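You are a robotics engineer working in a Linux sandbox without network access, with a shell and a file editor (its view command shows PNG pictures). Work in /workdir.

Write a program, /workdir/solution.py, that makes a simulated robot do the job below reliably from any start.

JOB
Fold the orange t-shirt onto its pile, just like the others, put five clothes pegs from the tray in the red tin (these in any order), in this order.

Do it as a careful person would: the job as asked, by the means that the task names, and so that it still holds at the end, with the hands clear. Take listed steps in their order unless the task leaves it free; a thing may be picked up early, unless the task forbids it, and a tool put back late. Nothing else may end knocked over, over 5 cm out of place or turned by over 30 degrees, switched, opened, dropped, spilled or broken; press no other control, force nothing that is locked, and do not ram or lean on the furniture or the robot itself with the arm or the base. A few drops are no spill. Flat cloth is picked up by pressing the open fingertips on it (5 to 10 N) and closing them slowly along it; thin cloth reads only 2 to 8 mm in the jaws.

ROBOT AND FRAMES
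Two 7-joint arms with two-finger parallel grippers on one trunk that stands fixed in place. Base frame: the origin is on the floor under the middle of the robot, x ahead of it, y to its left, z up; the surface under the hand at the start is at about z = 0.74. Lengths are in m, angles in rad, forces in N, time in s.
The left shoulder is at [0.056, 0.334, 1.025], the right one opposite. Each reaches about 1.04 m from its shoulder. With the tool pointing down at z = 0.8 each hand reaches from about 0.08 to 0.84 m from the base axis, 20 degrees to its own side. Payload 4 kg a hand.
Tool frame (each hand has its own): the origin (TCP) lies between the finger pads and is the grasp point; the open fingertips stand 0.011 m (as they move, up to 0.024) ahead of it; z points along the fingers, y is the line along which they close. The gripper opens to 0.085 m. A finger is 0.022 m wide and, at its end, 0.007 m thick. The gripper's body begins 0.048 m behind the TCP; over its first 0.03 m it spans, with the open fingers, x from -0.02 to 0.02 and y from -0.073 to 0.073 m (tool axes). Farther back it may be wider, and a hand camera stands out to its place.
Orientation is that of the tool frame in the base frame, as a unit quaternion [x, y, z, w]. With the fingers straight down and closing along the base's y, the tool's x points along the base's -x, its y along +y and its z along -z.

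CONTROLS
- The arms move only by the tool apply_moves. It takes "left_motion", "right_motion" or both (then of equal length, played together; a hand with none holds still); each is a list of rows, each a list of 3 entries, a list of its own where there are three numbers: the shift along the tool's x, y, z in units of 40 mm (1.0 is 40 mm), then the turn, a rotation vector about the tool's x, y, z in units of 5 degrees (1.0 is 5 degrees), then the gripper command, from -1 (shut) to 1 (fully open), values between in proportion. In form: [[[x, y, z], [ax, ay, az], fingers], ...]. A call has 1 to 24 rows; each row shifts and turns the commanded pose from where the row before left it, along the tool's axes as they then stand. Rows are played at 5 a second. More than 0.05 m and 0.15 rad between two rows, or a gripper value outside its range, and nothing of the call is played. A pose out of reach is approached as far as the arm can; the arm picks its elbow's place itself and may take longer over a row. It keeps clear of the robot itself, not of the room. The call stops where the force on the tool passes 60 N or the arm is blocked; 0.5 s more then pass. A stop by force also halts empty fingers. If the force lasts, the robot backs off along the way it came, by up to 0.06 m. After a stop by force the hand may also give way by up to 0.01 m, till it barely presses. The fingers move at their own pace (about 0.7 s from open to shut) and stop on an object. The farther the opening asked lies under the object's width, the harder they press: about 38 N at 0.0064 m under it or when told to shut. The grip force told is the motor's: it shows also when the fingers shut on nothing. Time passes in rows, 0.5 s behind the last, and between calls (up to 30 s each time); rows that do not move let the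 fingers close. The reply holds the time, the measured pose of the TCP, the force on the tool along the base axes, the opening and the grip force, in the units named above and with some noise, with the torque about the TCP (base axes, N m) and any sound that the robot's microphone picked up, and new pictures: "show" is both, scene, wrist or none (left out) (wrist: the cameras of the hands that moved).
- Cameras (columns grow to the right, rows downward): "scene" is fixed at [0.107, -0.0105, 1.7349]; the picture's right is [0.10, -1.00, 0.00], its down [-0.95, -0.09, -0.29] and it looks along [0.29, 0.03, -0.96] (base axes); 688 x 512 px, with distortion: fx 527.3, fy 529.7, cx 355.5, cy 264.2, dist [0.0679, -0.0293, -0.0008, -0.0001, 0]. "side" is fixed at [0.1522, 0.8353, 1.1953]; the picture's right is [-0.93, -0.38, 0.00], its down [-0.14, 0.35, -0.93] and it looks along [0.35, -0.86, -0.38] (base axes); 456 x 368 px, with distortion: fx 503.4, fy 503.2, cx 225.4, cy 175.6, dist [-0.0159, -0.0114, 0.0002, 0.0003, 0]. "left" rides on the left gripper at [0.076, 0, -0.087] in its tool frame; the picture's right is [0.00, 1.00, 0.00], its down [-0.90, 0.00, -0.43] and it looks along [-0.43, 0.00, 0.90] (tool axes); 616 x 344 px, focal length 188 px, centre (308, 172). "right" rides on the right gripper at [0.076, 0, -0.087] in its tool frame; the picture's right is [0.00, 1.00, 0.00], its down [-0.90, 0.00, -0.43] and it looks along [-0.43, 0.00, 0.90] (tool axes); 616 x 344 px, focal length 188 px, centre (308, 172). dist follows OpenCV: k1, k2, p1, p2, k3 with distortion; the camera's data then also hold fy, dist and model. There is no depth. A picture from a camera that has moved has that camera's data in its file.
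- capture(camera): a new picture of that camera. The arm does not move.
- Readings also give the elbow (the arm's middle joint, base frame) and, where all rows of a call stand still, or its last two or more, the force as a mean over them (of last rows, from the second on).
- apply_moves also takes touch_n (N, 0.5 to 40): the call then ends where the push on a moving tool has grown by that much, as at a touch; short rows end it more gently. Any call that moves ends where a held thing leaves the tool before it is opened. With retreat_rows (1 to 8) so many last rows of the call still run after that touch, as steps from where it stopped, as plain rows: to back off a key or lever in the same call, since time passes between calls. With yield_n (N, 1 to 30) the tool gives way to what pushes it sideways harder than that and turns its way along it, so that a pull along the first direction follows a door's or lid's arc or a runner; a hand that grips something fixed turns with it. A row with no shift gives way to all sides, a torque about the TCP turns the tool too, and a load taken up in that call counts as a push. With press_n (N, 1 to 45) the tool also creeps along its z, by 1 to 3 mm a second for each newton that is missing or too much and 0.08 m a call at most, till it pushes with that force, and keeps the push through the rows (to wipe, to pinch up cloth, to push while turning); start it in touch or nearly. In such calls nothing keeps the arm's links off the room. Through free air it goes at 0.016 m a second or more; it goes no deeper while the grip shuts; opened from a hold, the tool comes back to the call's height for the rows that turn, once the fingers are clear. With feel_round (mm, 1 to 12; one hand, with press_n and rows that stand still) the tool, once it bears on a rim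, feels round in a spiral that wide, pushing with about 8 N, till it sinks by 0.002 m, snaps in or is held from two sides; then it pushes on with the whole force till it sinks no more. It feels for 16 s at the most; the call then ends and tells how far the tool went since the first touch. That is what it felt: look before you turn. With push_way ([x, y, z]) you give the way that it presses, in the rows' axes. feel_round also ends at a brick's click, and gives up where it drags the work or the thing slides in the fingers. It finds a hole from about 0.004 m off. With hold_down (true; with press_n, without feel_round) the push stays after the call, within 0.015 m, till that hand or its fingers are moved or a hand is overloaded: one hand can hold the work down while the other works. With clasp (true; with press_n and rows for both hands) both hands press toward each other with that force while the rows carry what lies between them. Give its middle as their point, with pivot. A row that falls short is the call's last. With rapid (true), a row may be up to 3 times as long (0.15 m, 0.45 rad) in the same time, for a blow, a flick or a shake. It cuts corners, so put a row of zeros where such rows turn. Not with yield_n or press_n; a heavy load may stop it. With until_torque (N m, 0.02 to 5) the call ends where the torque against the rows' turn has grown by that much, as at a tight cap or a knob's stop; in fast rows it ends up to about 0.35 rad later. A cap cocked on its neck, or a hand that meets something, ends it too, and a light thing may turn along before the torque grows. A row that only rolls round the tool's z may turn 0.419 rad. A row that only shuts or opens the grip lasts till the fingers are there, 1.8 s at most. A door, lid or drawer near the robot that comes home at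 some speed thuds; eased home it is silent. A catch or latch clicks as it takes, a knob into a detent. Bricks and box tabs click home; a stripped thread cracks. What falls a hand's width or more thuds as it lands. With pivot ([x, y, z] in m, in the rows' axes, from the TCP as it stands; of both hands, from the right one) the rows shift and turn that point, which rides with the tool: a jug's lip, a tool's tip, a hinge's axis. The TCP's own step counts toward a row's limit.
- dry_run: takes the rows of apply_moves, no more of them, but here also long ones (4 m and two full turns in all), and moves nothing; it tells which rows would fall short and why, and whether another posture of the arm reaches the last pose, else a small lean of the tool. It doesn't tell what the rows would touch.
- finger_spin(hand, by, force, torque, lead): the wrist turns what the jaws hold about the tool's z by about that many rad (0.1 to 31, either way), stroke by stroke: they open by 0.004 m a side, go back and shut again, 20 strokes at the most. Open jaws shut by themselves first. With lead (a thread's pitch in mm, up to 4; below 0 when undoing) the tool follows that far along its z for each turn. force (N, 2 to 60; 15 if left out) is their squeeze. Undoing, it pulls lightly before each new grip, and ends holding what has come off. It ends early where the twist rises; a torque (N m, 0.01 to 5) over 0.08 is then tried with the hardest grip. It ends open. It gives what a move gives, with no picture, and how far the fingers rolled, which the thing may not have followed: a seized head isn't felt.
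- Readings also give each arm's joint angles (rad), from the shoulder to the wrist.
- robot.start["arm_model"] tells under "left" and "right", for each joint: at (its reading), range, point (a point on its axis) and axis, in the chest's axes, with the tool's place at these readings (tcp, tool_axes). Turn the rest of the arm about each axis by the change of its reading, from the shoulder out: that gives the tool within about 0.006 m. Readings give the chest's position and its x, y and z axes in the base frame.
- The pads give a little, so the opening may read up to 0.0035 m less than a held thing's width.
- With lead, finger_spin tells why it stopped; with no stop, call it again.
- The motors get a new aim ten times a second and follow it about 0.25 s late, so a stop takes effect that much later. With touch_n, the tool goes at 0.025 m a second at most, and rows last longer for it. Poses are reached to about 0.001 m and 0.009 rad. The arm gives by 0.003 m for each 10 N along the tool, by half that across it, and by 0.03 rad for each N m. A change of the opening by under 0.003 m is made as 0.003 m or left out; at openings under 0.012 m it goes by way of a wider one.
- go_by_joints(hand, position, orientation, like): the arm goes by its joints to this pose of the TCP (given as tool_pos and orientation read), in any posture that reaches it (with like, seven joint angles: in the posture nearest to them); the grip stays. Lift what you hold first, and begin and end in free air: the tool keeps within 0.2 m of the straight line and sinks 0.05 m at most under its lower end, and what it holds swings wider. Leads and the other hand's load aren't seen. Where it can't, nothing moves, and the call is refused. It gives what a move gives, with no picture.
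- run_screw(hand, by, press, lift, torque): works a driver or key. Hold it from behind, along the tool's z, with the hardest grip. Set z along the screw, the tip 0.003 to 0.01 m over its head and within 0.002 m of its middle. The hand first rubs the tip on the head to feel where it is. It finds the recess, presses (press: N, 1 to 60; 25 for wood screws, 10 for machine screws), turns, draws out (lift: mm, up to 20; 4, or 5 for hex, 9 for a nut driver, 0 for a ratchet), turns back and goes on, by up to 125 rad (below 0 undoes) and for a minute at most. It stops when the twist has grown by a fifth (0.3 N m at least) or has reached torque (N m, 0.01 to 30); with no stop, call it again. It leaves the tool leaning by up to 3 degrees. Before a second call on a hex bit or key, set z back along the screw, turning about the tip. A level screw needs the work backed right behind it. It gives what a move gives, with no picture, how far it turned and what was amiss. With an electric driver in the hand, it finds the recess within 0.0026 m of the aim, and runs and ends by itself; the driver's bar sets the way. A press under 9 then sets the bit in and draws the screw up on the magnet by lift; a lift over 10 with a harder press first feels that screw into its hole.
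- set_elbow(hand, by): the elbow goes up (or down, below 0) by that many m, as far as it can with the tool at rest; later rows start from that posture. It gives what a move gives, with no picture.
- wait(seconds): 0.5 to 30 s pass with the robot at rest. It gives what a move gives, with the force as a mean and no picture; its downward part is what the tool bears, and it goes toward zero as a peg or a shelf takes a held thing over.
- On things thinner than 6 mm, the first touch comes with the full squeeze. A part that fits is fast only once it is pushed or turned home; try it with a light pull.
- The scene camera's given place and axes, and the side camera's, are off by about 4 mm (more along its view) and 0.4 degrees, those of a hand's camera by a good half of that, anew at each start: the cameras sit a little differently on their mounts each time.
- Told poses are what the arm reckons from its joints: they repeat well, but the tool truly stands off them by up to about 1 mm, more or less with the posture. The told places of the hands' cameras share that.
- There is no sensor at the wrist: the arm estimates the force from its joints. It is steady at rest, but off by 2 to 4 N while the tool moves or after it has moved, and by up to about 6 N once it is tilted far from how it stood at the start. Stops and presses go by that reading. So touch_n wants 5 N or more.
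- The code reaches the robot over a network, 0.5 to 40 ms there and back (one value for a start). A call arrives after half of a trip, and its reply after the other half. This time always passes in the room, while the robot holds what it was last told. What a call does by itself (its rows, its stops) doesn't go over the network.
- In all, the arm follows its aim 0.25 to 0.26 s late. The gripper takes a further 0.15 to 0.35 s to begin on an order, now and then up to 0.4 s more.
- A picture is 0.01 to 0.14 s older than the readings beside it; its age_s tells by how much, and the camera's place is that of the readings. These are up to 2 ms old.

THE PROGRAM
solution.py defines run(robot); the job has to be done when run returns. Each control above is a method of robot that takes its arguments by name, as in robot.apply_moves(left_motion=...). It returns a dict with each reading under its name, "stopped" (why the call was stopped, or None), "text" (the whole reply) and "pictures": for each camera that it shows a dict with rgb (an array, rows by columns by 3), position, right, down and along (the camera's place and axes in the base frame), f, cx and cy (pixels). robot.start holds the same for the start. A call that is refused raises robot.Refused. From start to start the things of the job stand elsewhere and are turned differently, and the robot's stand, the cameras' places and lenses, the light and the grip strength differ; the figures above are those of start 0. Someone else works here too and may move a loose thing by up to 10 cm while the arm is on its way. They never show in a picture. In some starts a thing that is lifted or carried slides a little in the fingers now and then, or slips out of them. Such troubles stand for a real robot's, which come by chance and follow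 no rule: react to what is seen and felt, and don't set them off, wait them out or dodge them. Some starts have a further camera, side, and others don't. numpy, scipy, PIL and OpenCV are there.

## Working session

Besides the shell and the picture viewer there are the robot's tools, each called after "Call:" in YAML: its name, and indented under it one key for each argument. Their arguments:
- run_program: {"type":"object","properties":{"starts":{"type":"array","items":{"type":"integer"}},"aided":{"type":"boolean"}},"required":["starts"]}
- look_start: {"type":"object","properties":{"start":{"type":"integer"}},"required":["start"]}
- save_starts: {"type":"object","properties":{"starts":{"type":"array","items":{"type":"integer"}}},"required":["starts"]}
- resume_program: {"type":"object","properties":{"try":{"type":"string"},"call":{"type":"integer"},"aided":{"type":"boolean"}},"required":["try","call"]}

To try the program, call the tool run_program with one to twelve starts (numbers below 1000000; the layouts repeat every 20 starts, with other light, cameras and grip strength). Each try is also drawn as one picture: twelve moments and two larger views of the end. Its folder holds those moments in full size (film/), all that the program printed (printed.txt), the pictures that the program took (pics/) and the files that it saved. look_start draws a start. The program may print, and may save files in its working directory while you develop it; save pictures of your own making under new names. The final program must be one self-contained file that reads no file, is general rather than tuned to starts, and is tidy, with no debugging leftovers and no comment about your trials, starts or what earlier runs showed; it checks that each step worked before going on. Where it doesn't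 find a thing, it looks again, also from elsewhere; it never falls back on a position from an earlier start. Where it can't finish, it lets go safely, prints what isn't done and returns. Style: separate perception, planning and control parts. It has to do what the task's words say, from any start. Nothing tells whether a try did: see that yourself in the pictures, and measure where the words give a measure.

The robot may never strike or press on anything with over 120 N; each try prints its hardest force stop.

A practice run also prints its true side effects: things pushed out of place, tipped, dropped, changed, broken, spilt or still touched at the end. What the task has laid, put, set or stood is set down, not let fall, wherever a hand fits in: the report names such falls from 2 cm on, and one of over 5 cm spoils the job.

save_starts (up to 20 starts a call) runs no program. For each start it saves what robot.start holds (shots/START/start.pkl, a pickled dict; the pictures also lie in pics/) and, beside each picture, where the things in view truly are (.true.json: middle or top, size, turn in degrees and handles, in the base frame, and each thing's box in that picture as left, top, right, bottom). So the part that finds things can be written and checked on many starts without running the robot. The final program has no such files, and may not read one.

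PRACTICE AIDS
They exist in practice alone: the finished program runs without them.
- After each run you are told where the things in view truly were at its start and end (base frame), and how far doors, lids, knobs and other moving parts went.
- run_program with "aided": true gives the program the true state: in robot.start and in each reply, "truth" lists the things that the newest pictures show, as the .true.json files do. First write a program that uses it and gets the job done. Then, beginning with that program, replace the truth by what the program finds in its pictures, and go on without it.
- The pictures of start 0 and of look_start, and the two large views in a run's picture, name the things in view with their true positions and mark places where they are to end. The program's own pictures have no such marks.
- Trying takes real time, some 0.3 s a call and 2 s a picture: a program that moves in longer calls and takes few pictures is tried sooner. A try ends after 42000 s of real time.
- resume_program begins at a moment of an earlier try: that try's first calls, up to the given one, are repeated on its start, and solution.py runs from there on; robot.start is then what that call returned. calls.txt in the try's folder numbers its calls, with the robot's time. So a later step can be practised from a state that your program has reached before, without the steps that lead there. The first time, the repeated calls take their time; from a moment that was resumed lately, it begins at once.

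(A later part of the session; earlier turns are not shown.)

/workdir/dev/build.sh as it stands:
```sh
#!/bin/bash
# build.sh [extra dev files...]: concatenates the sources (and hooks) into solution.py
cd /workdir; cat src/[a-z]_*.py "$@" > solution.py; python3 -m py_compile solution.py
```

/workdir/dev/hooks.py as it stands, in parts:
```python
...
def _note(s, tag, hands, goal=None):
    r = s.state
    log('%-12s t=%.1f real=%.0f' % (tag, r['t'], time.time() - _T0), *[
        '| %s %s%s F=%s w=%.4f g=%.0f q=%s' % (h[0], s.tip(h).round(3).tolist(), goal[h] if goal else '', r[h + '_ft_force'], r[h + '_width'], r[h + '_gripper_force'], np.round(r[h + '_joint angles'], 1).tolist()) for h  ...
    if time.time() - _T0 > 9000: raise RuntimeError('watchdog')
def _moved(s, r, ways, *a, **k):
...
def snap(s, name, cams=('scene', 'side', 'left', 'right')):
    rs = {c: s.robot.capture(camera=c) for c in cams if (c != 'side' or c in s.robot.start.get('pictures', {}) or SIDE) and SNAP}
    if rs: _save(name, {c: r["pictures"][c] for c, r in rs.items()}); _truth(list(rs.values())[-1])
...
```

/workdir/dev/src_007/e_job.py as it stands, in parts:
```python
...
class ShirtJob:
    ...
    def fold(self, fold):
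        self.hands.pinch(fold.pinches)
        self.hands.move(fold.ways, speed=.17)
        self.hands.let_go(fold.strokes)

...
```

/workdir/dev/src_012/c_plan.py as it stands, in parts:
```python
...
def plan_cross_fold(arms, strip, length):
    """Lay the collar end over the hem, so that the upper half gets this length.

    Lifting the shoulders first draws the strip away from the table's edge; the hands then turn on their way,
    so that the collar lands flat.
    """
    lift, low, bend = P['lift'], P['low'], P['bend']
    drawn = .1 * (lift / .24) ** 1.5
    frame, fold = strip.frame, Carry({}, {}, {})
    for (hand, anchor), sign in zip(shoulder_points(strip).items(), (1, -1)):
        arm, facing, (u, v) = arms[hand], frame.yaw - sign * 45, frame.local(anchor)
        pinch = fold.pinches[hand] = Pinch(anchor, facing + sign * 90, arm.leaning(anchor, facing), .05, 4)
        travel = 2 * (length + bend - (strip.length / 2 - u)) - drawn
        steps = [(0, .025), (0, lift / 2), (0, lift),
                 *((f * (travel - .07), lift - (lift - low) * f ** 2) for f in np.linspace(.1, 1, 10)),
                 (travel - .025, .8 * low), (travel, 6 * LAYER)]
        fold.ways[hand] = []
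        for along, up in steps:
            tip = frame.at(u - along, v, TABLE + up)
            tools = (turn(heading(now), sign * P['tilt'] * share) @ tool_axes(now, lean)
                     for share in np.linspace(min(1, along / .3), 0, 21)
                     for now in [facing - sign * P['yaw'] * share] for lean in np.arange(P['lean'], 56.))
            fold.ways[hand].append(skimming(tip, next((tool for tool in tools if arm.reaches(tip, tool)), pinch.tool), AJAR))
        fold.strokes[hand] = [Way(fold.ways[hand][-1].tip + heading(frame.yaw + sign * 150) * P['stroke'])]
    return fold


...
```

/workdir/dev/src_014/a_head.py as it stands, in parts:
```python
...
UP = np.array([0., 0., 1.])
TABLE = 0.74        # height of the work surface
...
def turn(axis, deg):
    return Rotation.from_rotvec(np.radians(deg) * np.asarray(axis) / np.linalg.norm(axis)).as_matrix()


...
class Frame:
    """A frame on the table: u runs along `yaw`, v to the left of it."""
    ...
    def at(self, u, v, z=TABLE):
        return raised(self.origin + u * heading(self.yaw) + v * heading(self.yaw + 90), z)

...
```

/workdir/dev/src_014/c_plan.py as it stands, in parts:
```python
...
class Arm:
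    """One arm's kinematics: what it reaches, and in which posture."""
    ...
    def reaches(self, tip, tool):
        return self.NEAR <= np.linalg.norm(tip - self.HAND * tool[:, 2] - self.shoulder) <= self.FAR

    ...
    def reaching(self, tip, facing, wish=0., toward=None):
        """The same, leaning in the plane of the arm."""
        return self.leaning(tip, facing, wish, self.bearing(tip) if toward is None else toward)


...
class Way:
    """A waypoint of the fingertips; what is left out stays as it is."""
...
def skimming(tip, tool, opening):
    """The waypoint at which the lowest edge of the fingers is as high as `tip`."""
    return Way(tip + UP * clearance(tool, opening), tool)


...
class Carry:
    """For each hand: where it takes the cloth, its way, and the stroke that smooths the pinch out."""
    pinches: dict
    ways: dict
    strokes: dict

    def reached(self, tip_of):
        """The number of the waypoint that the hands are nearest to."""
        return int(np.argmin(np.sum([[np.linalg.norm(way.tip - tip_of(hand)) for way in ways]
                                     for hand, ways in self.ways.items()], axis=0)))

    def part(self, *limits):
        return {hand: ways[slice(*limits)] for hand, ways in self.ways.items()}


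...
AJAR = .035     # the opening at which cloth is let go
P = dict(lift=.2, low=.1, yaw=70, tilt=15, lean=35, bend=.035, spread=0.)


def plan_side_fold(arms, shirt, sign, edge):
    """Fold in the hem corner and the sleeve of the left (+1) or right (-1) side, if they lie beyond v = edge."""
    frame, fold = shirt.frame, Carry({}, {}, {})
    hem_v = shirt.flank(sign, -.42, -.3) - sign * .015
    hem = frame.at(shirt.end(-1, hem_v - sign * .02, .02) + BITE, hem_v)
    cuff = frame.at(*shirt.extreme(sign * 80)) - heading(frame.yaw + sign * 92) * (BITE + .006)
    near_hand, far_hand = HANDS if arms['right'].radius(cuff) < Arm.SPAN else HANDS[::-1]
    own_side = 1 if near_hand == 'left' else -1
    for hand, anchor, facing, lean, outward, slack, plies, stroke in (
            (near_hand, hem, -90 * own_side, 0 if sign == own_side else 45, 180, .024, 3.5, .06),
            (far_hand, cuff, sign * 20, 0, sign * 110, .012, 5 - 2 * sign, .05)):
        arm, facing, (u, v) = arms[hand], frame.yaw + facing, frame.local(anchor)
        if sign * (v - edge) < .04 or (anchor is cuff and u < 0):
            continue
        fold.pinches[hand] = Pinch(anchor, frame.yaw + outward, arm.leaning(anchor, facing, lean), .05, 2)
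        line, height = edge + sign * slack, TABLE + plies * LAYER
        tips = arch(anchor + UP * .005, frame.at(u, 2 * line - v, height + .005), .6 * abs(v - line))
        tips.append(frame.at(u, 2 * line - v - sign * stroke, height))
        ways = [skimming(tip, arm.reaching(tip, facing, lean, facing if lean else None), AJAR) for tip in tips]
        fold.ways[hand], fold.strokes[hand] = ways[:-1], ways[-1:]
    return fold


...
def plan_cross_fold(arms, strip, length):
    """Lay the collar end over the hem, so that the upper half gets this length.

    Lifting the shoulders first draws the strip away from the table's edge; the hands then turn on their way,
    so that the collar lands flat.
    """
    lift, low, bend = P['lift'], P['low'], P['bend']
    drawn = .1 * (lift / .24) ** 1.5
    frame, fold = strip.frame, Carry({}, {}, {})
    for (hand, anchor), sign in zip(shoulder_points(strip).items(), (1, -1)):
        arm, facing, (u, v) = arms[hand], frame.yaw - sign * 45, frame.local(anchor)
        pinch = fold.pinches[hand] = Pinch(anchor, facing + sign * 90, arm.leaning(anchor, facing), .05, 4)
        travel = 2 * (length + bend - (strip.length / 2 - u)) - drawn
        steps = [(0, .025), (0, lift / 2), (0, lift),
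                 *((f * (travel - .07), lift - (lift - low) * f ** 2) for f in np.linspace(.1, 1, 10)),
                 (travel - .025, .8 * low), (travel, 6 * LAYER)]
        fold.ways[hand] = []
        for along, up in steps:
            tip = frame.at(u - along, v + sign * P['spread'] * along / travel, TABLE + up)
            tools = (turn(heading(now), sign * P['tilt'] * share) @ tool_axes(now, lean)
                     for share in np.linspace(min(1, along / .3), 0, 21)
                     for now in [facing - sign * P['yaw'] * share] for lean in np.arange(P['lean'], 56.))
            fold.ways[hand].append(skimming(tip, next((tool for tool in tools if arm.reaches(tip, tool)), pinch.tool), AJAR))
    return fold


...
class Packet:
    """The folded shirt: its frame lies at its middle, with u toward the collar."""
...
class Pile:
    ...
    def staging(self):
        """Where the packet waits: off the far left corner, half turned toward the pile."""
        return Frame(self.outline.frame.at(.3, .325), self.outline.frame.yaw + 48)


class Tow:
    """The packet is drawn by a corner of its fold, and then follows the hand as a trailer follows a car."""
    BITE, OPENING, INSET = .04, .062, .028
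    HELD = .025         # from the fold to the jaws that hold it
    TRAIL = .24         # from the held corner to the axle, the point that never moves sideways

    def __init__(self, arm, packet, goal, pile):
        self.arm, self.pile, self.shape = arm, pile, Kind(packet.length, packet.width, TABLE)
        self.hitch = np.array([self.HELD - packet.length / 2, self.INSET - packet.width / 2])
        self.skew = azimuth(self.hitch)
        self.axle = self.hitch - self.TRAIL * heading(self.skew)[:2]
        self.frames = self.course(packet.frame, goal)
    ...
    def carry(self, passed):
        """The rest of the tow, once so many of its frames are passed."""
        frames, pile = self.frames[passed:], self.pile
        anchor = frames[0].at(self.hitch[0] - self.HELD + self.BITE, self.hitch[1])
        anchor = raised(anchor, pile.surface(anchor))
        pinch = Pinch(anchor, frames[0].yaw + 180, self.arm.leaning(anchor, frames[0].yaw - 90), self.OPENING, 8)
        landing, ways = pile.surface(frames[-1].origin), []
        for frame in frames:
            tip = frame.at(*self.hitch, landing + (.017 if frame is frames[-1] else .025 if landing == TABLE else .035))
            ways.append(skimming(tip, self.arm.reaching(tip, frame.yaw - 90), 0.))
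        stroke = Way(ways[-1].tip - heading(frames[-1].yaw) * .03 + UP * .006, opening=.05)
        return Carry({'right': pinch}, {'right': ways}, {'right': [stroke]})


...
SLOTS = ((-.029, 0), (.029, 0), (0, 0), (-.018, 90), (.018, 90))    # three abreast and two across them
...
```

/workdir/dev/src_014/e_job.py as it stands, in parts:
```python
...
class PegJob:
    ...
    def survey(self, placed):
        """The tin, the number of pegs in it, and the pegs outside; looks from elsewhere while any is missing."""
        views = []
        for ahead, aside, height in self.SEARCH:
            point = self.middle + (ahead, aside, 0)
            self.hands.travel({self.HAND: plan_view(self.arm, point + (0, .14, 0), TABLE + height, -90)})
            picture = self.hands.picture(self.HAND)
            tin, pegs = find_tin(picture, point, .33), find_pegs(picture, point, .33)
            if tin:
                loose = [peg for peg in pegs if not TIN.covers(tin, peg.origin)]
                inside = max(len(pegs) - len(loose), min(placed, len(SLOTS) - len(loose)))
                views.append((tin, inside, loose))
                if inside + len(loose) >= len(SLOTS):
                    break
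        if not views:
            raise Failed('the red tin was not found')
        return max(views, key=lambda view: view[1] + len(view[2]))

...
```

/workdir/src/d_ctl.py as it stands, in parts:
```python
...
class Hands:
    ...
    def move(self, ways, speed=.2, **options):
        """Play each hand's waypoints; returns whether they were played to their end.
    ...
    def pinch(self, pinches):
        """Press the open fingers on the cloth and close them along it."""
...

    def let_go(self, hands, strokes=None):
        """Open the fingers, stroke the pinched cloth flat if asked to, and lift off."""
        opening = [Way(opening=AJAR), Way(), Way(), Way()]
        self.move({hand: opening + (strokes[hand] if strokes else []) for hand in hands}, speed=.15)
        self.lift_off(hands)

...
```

View /tmp/a.jpg

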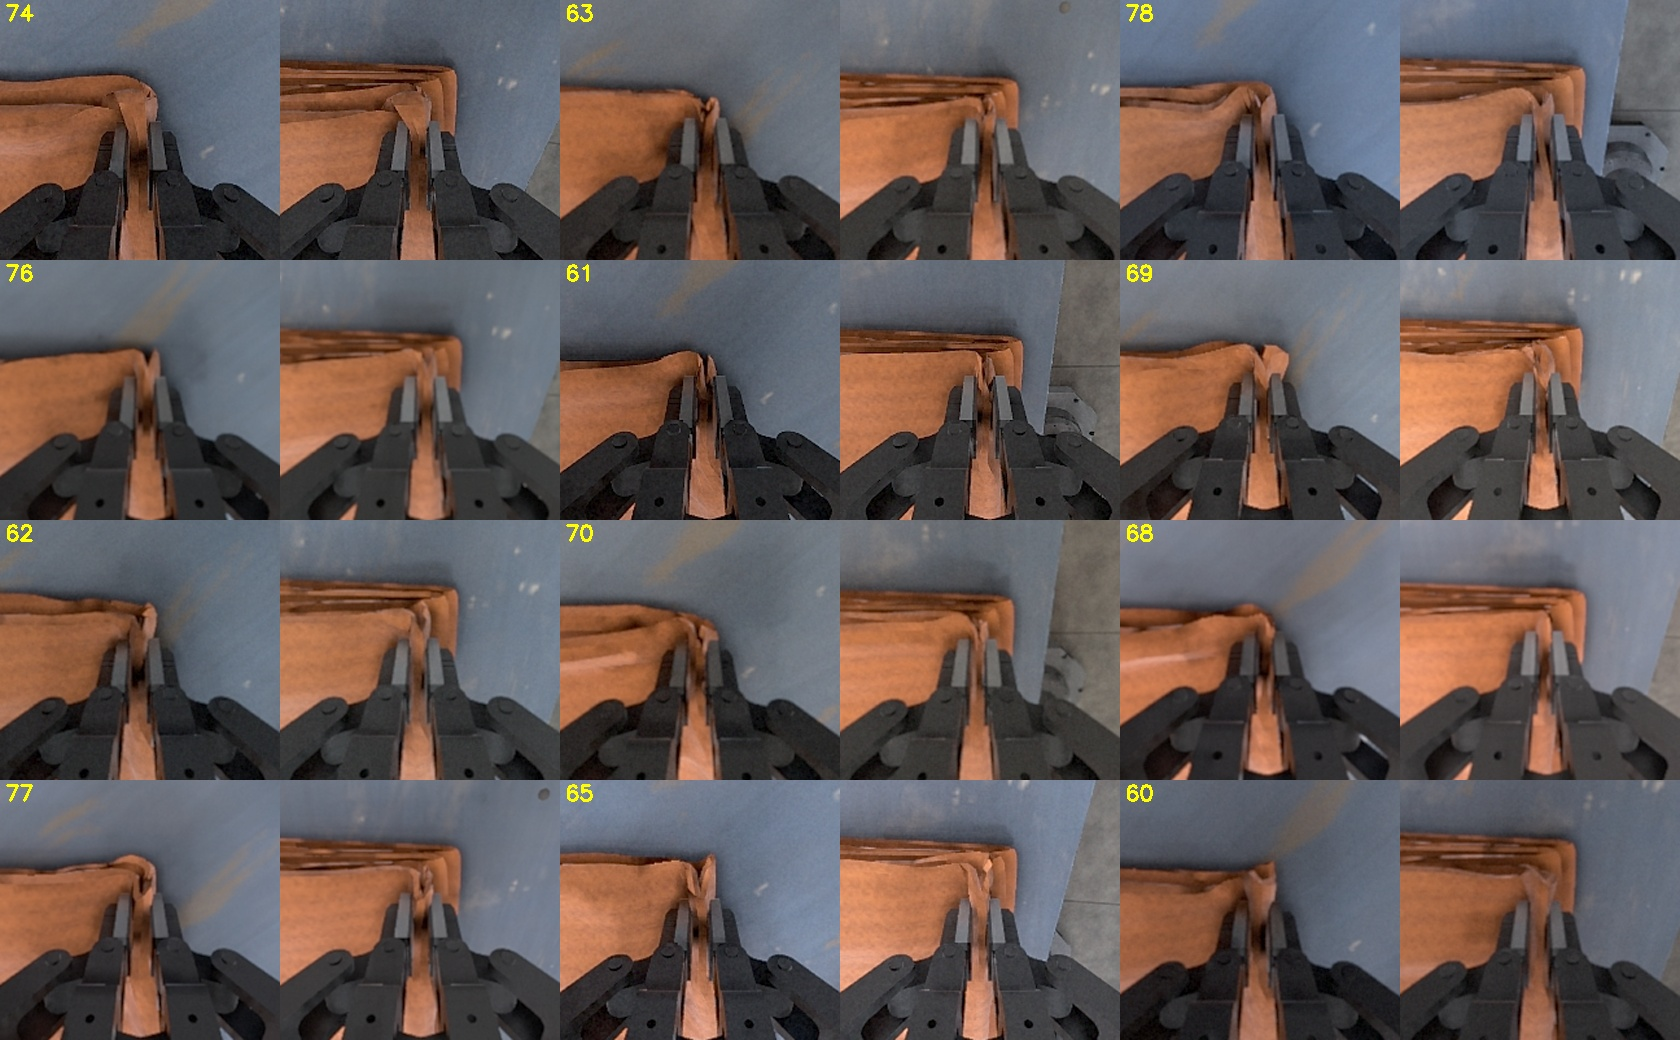

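```bash
cd /workdir; python3 - <<'E'
s=open('src/c_plan.py').read()
def rep(a,b):
    global s
    assert s.count(a)==1,a
    s=s.replace(a,b)
rep("P = dict(lift=.2, low=.1, yaw=70, tilt=15, lean=35, bend=.035, spread=0.)\n","")
rep('''"""For each hand: where it takes the cloth, its way, and the stroke that smooths the pinch out."""''','''"""For each hand: where it takes the cloth, its way, and maybe the end of a stroke that smooths the pinch out."""''')
rep('''    for hand, anchor, facing, lean, outward, slack, plies, stroke in (
            (near_hand, hem, -90 * own_side, 0 if sign == own_side else 45, 180, .024, 3.5, .06),
            (far_hand, cuff, sign * 20, 0, sign * 110, .012, 5 - 2 * sign, .05)):''','''    for hand, anchor, facing, lean, outward, slack, plies in (
            (near_hand, hem, -90 * own_side, 0 if sign == own_side else 45, 180, .024, 3.5),
            (far_hand, cuff, sign * 20, 0, sign * 110, .011, 5 - 2 * sign)):''')
rep('''        tips.append(frame.at(u, 2 * line - v - sign * stroke, height))
        ways = [skimming(tip, arm.reaching(tip, facing, lean, facing if lean else None), AJAR) for tip in tips]
        fold.ways[hand], fold.strokes[hand] = ways[:-1], ways[-1:]
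''','''        tips.append(frame.at(u, 2 * line - v - sign * .06, height))
        *fold.ways[hand], stroke = (skimming(tip, arm.reaching(tip, facing, lean, facing if lean else None), AJAR)
                                    for tip in tips)
        if anchor is hem:       # stroking a cuff would push the finger into its opening
            fold.strokes[hand] = stroke
''')
rep("    lift, low, bend = P['lift'], P['low'], P['bend']\n    drawn = .1 * (lift / .24) ** 1.5\n","    lift, low = .2, .13         # the shoulders' heights as they set out and before they land\n    bend, drawn = .035, .076    # the length that the bend takes up, and how far the lifting draws the strip\n")
rep("v + sign * P['spread'] * along / travel, TABLE + up)","v, TABLE + up)")
rep("sign * P['tilt'] * share","sign * 15 * share")
rep("sign * P['yaw'] * share] for lean in np.arange(P['lean'], 56.))","sign * 50 * share] for lean in np.arange(35., 56.))")
rep("HELD = .025 ","HELD = .022 ")
rep('''            ways.append(skimming(tip, self.arm.reaching(tip, frame.yaw - 90), 0.))
''','''            tool = turn(UP, frame.yaw - frames[0].yaw) @ pinch.tool     # a change of lean would twist the packet
            ways.append(skimming(tip, tool if self.arm.reaches(tip, tool) else self.arm.reaching(tip, frame.yaw - 90), 0.))
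''')
rep("{'right': [stroke]})","{'right': stroke})")
open('src/c_plan.py','w').write(s)
s=open('src/d_ctl.py').read()
rep('''    def let_go(self, hands, strokes=None):
        """Open the fingers, stroke the pinched cloth flat if asked to, and lift off."""
        opening = [Way(opening=AJAR), Way(), Way(), Way()]
        self.move({hand: opening + (strokes[hand] if strokes else []) for hand in hands}, speed=.15)
''','''    def let_go(self, hands, strokes=None):
        """Open the fingers, stroke the pinched cloth flat where asked to, and lift off."""
        opening = [Way(opening=AJAR), Way(), Way(), Way()]
        self.move({hand: opening + [(strokes or {}).get(hand, Way())] for hand in hands}, speed=.15)
''')
open('src/d_ctl.py','w').write(s)
s=open('src/e_job.py').read()
rep("inside = max(len(pegs) - len(loose), min(placed, len(SLOTS) - len(loose)))","inside = min(max(len(pegs) - len(loose), placed), max(0, len(SLOTS) - len(loose)))")
open('src/e_job.py','w').write(s)
E
dev/build.sh dev/hooks.py; sed -n 1,200p dev/fake.py | head -90
```

```text
"""Stand-in for the robot with the local cloth model: catches slips in the code."""
import pickle, json, glob, sys, os, numpy as np, cv2
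sys.path.insert(0,'/workdir/dev')
from cloth import Cloth, sheet
from scipy.spatial.transform import Rotation as Rot
PILE={0:(.473,-.662,3),3:(.536,-.751,5),6:(.561,-.604,15),8:(.446,-.543,3),10:(.413,-.602,1),14:(.548,-.688,10),17:(.503,-.753,7),18:(.507,-.592,1),19:(.52,-.666,-1)}
SHIRT={0:(.233,-.2),3:(.283,-.25),6:(.333,-.1),8:(.233,-.1),10:(.233,-.15),14:(.333,-.2),17:(.233,-.25),18:(.333,-.15),19:(.333,-.2)}
PILE={int(k):tuple(v) for k,v in json.load(open('/workdir/dev/piles.json')).items()}
for ks,v in (((0,2,5,9,11,12,13),(.233,-.2)),((1,7),(.283,-.2)),((3,4,16),(.283,-.25)),((10,15),(.233,-.15))):
    SHIRT.update({k:v for k in ks})
class Fake:
    class Refused(Exception): pass
    def __init__(s,n,D=1.2e-5):
        s.start=pickle.load(open(f'/workdir/shots/{n}/start.pkl','rb')); s.st=dict(s.start); s.st['text']=''; s.st['stopped']=None
        s.start['pictures']={c:s.start['pictures'][c] for c in('left','right')}
        s.c=Cloth(D=D,xh=SHIRT[n][0],yc=SHIRT[n][1],pile=PILE[n],th=.004); s.idle=9; s.R0={}; s.off={}; s.slip=None; s.ngrab=0
    def pose(s,h): return np.array(s.st[h+'_tool_pos']),Rot.from_quat(s.st[h+'_orientation']).as_matrix()
    def apply_moves(s,**k):
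        hs=[h for h in('left','right') if k.get(h+'_motion')]; n=len(k[hs[0]+'_motion']); assert n<=24; s.st['stopped']=None; c=s.c
        for i in range(n):
            ways={}
            for h in hs:
                assert len(k[h+'_motion'])==n; d,r,g=k[h+'_motion'][i]; p,R=s.pose(h)
                assert np.linalg.norm(d)*.04<=.05 and np.radians(np.linalg.norm(r)*5)<=.15 and abs(g)<=1,(d,r,g)
                p=p+R@d*.04; R=R@Rot.from_rotvec(np.radians(5)*np.array(r)).as_matrix(); tip=p+.024*R[:,2]; w=(g+1)*.0425
                if k.get('touch_n') and tip[2]<.778: p[2]+=.778-tip[2]; s.st['stopped']='touch'
                if h in c.grips and ((w>.012 and not k.get('press_n')) or (not k.get('press_n') and s.st[h+'_width']==0)): c.drop(h); s.idle=0
                if k.get('press_n') and w>.08 and h not in c.grips:
                    d=c.X[:,:3]-tip; idx=np.nonzero((abs(abs(d@R[:,1])-.046)<.009)&(abs(d[:,:2]@R[:2,0])<.014))[0]
                    s.off[h]=c.grab(h,tip[:2],idx=idx)-tip; s.R0[h]=R; s.wd[h]=w
                if k.get('press_n') and w<.001 and h not in c.grips:
                    q=tip.copy(); shut=s.st[h+'_width']>0
                    idx=np.nonzero(np.linalg.norm(c.X[:,:2]-q[:2],axis=1)<.019)[0]
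                    if len(idx): s.off[h]=c.grab(h,q[:2],idx=idx)-tip; s.R0[h]=R; s.ngrab+=1; s.off[h][2]=min(s.off[h][2],.003); s.wd=getattr(s,'wd',{}); s.wd[h]=min(.012,.0008*len(idx))*shut
                if h in c.grips:
                    ways[h]=[(tip+s.off[h],R@s.R0[h].T)]; w=s.wd[h]
                    if w>.08: ways[h]=[(np.r_[tip[:2],c.grips[h][2][2]],Rot.from_rotvec([0,0,np.arctan2(R[1,1],R[0,1])-np.arctan2(s.R0[h][1,1],s.R0[h][0,1])]).as_matrix())]
                    if s.slip and s.slip(s,h,tip): c.drop(h); del ways[h]; w=0.; s.st['stopped']='a held thing left the tool'; s.idle=0
                s.st.update({h+'_tool_pos':p.tolist(),h+'_orientation':Rot.from_matrix(R).as_quat().tolist(),h+'_width':w})
            if ways: c.move(ways,T=.2); s.idle=0
            elif s.idle<4: c.advance(.2); s.idle+=1
            s.st['t']+=.2
            if s.st['stopped']: break
        s.st['t']+=.5
        if c.grips: c.shot(span=1.1,ctr=(.6,-.35,.8))
        return dict(s.st)
    def go_by_joints(s,hand,position,orientation,like=None):
        s.st.update({hand+'_tool_pos':position,hand+'_orientation':orientation,hand+'_joint angles':like}); return dict(s.st)
    def capture(s,camera):
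        p,R=s.pose(camera); cam=dict(position=p+R@[.076,0,-.087],right=R@[0,1,0],down=R@[-.903,0,-.43],along=R@[-.43,0,.903],f=187.5,cx=308.,cy=172.)
        im=np.full((344,616,3),(90,115,150),'u1')
        def poly(P,col):
            d=P-cam['position']; z=d@cam['along']
            if z.min()>.01: cv2.fillPoly(im,[np.round((np.c_[d@cam['right'],d@cam['down']]/z[:,None]*187.5+[307.5,171.5])*16).astype('i4')],col,8,4)
        c=s.c; b,ax,ay=c.box[5,:3],c.box[6,:3],c.box[7,:3]
        poly(np.array([b+ax*u+ay*v+[0,0,.072] for u,v in((-.175,.137),(.145,.137),(.175,.075),(.16,0),(.175,-.075),(.145,-.137),(-.175,-.137))]),(205,105,55))
        X=c.X[:,:3]
        for t in c.T[np.argsort(X[c.T][:,:,2].mean(1))]: poly(X[t],(215,110,55))
        half=np.array([(308,300),(218,300),(220,262),(240,230),(238,200),(225,200),(180,252),(130,262),(50,344),(308,344)])
        for q in (half,half*[-1,1]+[616,0]): cv2.fillPoly(im,[q.astype('i4')],(30,30,30))
        cam['rgb']=im; c.shot(span=1.1,ctr=(.6,-.35,.8),label='look')
        return dict(s.st,pictures={camera:cam})
    def wait(s,seconds): return dict(s.st)
def one(n):
    d=f'/tmp/fk/{n}'; os.makedirs(d,exist_ok=True); os.chdir(d); sys.path.insert(0,os.environ.get('SOL','/workdir')); import solution
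    r=Fake(int(n))
    if os.environ.get('SLIP'): r.slip=eval(os.environ['SLIP'])
    try: solution.run(r)
    finally: sheet([cv2.resize(f,(200,200),interpolation=cv2.INTER_AREA) for f in r.c.frames],8,f'/tmp/fk/{n}.png')
if __name__=='__main__':
    from multiprocessing import Pool
    with Pool(2,maxtasksperchild=1) as p: p.map(one,sys.argv[1:],1)
```

```bash
cd /workdir; cp -r src dev/src_019; time timeout 560 python3 dev/fake.py 0 3 6 14 2>&1 | tail; for n in 0 3 6 14; do grep -c . /tmp/fk/$n/log.txt; grep "LOOK" /tmp/fk/$n/log.txt | tail -1; done; python3 - <<'E'
import pickle,json,numpy as np
exec(open('src/a_head.py').read()+open('src/b_see.py').read()+open('src/c_plan.py').read())
PILE=json.load(open('dev/piles.json'))
for n in range(20):
    arm=Arm(pickle.load(open('shots/%d/start.pkl'%n,'rb')),'right'); x,y,a=PILE[str(n)]
    class O: length=.372; width=.286; frame=Frame(np.r_[x,y,0],a)
    pile=Pile(O,.779); c=Tow(arm,Packet(pile.staging(),.372,.286),O.frame,pile).carry(0); T=[c.pinches['right'].tool]+[w.tool for w in c.ways['right']]
    print(n,'lean',[int(round(np.degrees(np.arccos(-t[2,2])))) for t in T[::3]],'max step %.0f'%max(np.degrees(Rotation.from_matrix(p.T@q).magnitude()) for p,q in zip(T,T[1:])))
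E
```

```text
Traceback (most recent call last):
  File "/workdir/dev/fake.py", line 72, in <module>
    with Pool(2,maxtasksperchild=1) as p: p.map(one,sys.argv[1:],1)
                                          ~~~~~^^^^^^^^^^^^^^^^^^^^
KeyError: 'scene_tool_pos'
20
LOOK mid [ 0.582 -0.2  ] yaw -0.1 0.701 x 0.752 flanks 0.249 -0.249 area 0.3685 hidden 0.00
18
LOOK mid [ 0.633 -0.25 ] yaw -0.1 0.698 x 0.752 flanks 0.248 -0.249 area 0.3668 hidden 0.00
19
LOOK mid [ 0.683 -0.1  ] yaw 0.0 0.702 x 0.752 flanks 0.248 -0.250 area 0.3684 hidden 0.00
18
LOOK mid [ 0.683 -0.2  ] yaw 0.1 0.699 x 0.752 flanks 0.249 -0.249 area 0.3671 hidden 0.00
0 lean [1, 1, 1, 1, 1, 1, 1, 1, 1, 1, 1] max step 2
1 lean [0, 0, 0, 0, 0, 0, 0, 0, 0, 0, 0] max step 2
2 lean [4, 4, 4, 4, 4, 4, 4, 4, 4, 4, 4] max step 2
3 lean [15, 15, 15, 15, 15, 15, 15, 15, 15, 15, 15] max step 2
4 lean [12, 12, 12, 12, 12, 12, 12, 12, 12, 12, 12] max step 2
real	0m5.951s
user	0m10.514s
sys	0m0.518s
<stdin>:8: RuntimeWarning: invalid value encountered in arccos
Traceback (most recent call last):
  File "<stdin>", line 8, in <module>
ValueError: cannot convert float NaN to integer
```

```bash
cd /workdir; sed -i "s/if (c != 'side' or c in s.robot.start.get('pictures', {}) or SIDE) and SNAP}/if (c in s.robot.start.get('pictures', {}) or SIDE) and SNAP}/" dev/hooks.py; dev/build.sh dev/hooks.py; time timeout 560 python3 dev/fake.py 0 3 6 14 2>&1 | tail -5; for n in 0 3 6 14; do grep "LOOK" /tmp/fk/$n/log.txt | tail -1; done; python3 - <<'E'
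import pickle,json,numpy as np
exec(open('src/a_head.py').read()+open('src/b_see.py').read()+open('src/c_plan.py').read())
PILE=json.load(open('dev/piles.json'))
for n in range(20):
    arm=Arm(pickle.load(open('shots/%d/start.pkl'%n,'rb')),'right'); x,y,a=PILE[str(n)]
    class O: length=.372; width=.286; frame=Frame(np.r_[x,y,0],a)
    pile=Pile(O,.779); c=Tow(arm,Packet(pile.staging(),.372,.286),O.frame,pile).carry(0); T=[c.pinches['right'].tool]+[w.tool for w in c.ways['right']]
    l=[int(round(np.degrees(np.arccos(min(1,-t[2,2]))))) for t in T]
    print(n,'lean',min(l),max(l),'step %.0f'%max(np.degrees(Rotation.from_matrix(p.T@q).magnitude()) for p,q in zip(T,T[1:])),end=' | ')
E
```

```text
Not done: put the pegs in the tin (the red tin was not found).
Not done: put the pegs in the tin (the red tin was not found).
Not done: put the pegs in the tin (the red tin was not found).
Not done: put the pegs in the tin (the red tin was not found).
LOOK mid [ 0.469 -0.664] yaw 2.1 0.381 x 0.307 flanks 0.149 -0.149 area 0.1091 hidden 0.00
LOOK mid [ 0.538 -0.754] yaw 3.8 0.386 x 0.308 flanks 0.150 -0.146 area 0.1071 hidden 0.00
LOOK mid [ 0.56  -0.604] yaw 14.1 0.382 x 0.302 flanks 0.146 -0.144 area 0.1023 hidden 0.00
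LOOK mid [ 0.548 -0.687] yaw 9.8 0.384 x 0.298 flanks 0.146 -0.145 area 0.1067 hidden 0.00
0 lean 1 1 step 2 | 1 lean 0 0 step 2 | 2 lean 4 4 step 2 | 3 lean 15 15 step 2 | 4 lean 12 12 step 2 | 5 lean 0 0 step 2 | 6 lean 6 6 step 3 | 7 lean 0 0 step 2 | 8 lean 0 0 step 2 | 9 lean 4 4 step 2 | 10 lean 0 0 step 2 | 11 lean 0 0 step 2 | 12 lean 8 8 step 4 | 13 lean 0 0 step 2 | 14 lean 10 10 step 4 | 15 lean 1 2 step 2 | 16 lean 7 8 step 3 | 17 lean 8 8 step 2 | 18 lean 6 6 step 2 | 19 lean 13 13 step 2 | 
real	2m1.563s
user	3m55.536s
sys	0m1.244s
```

```bash
cd /workdir; sed -i 's/> 9000: raise/> 12000: raise/' dev/hooks.py; dev/build.sh dev/hooks.py
```

```text
(no output)
```

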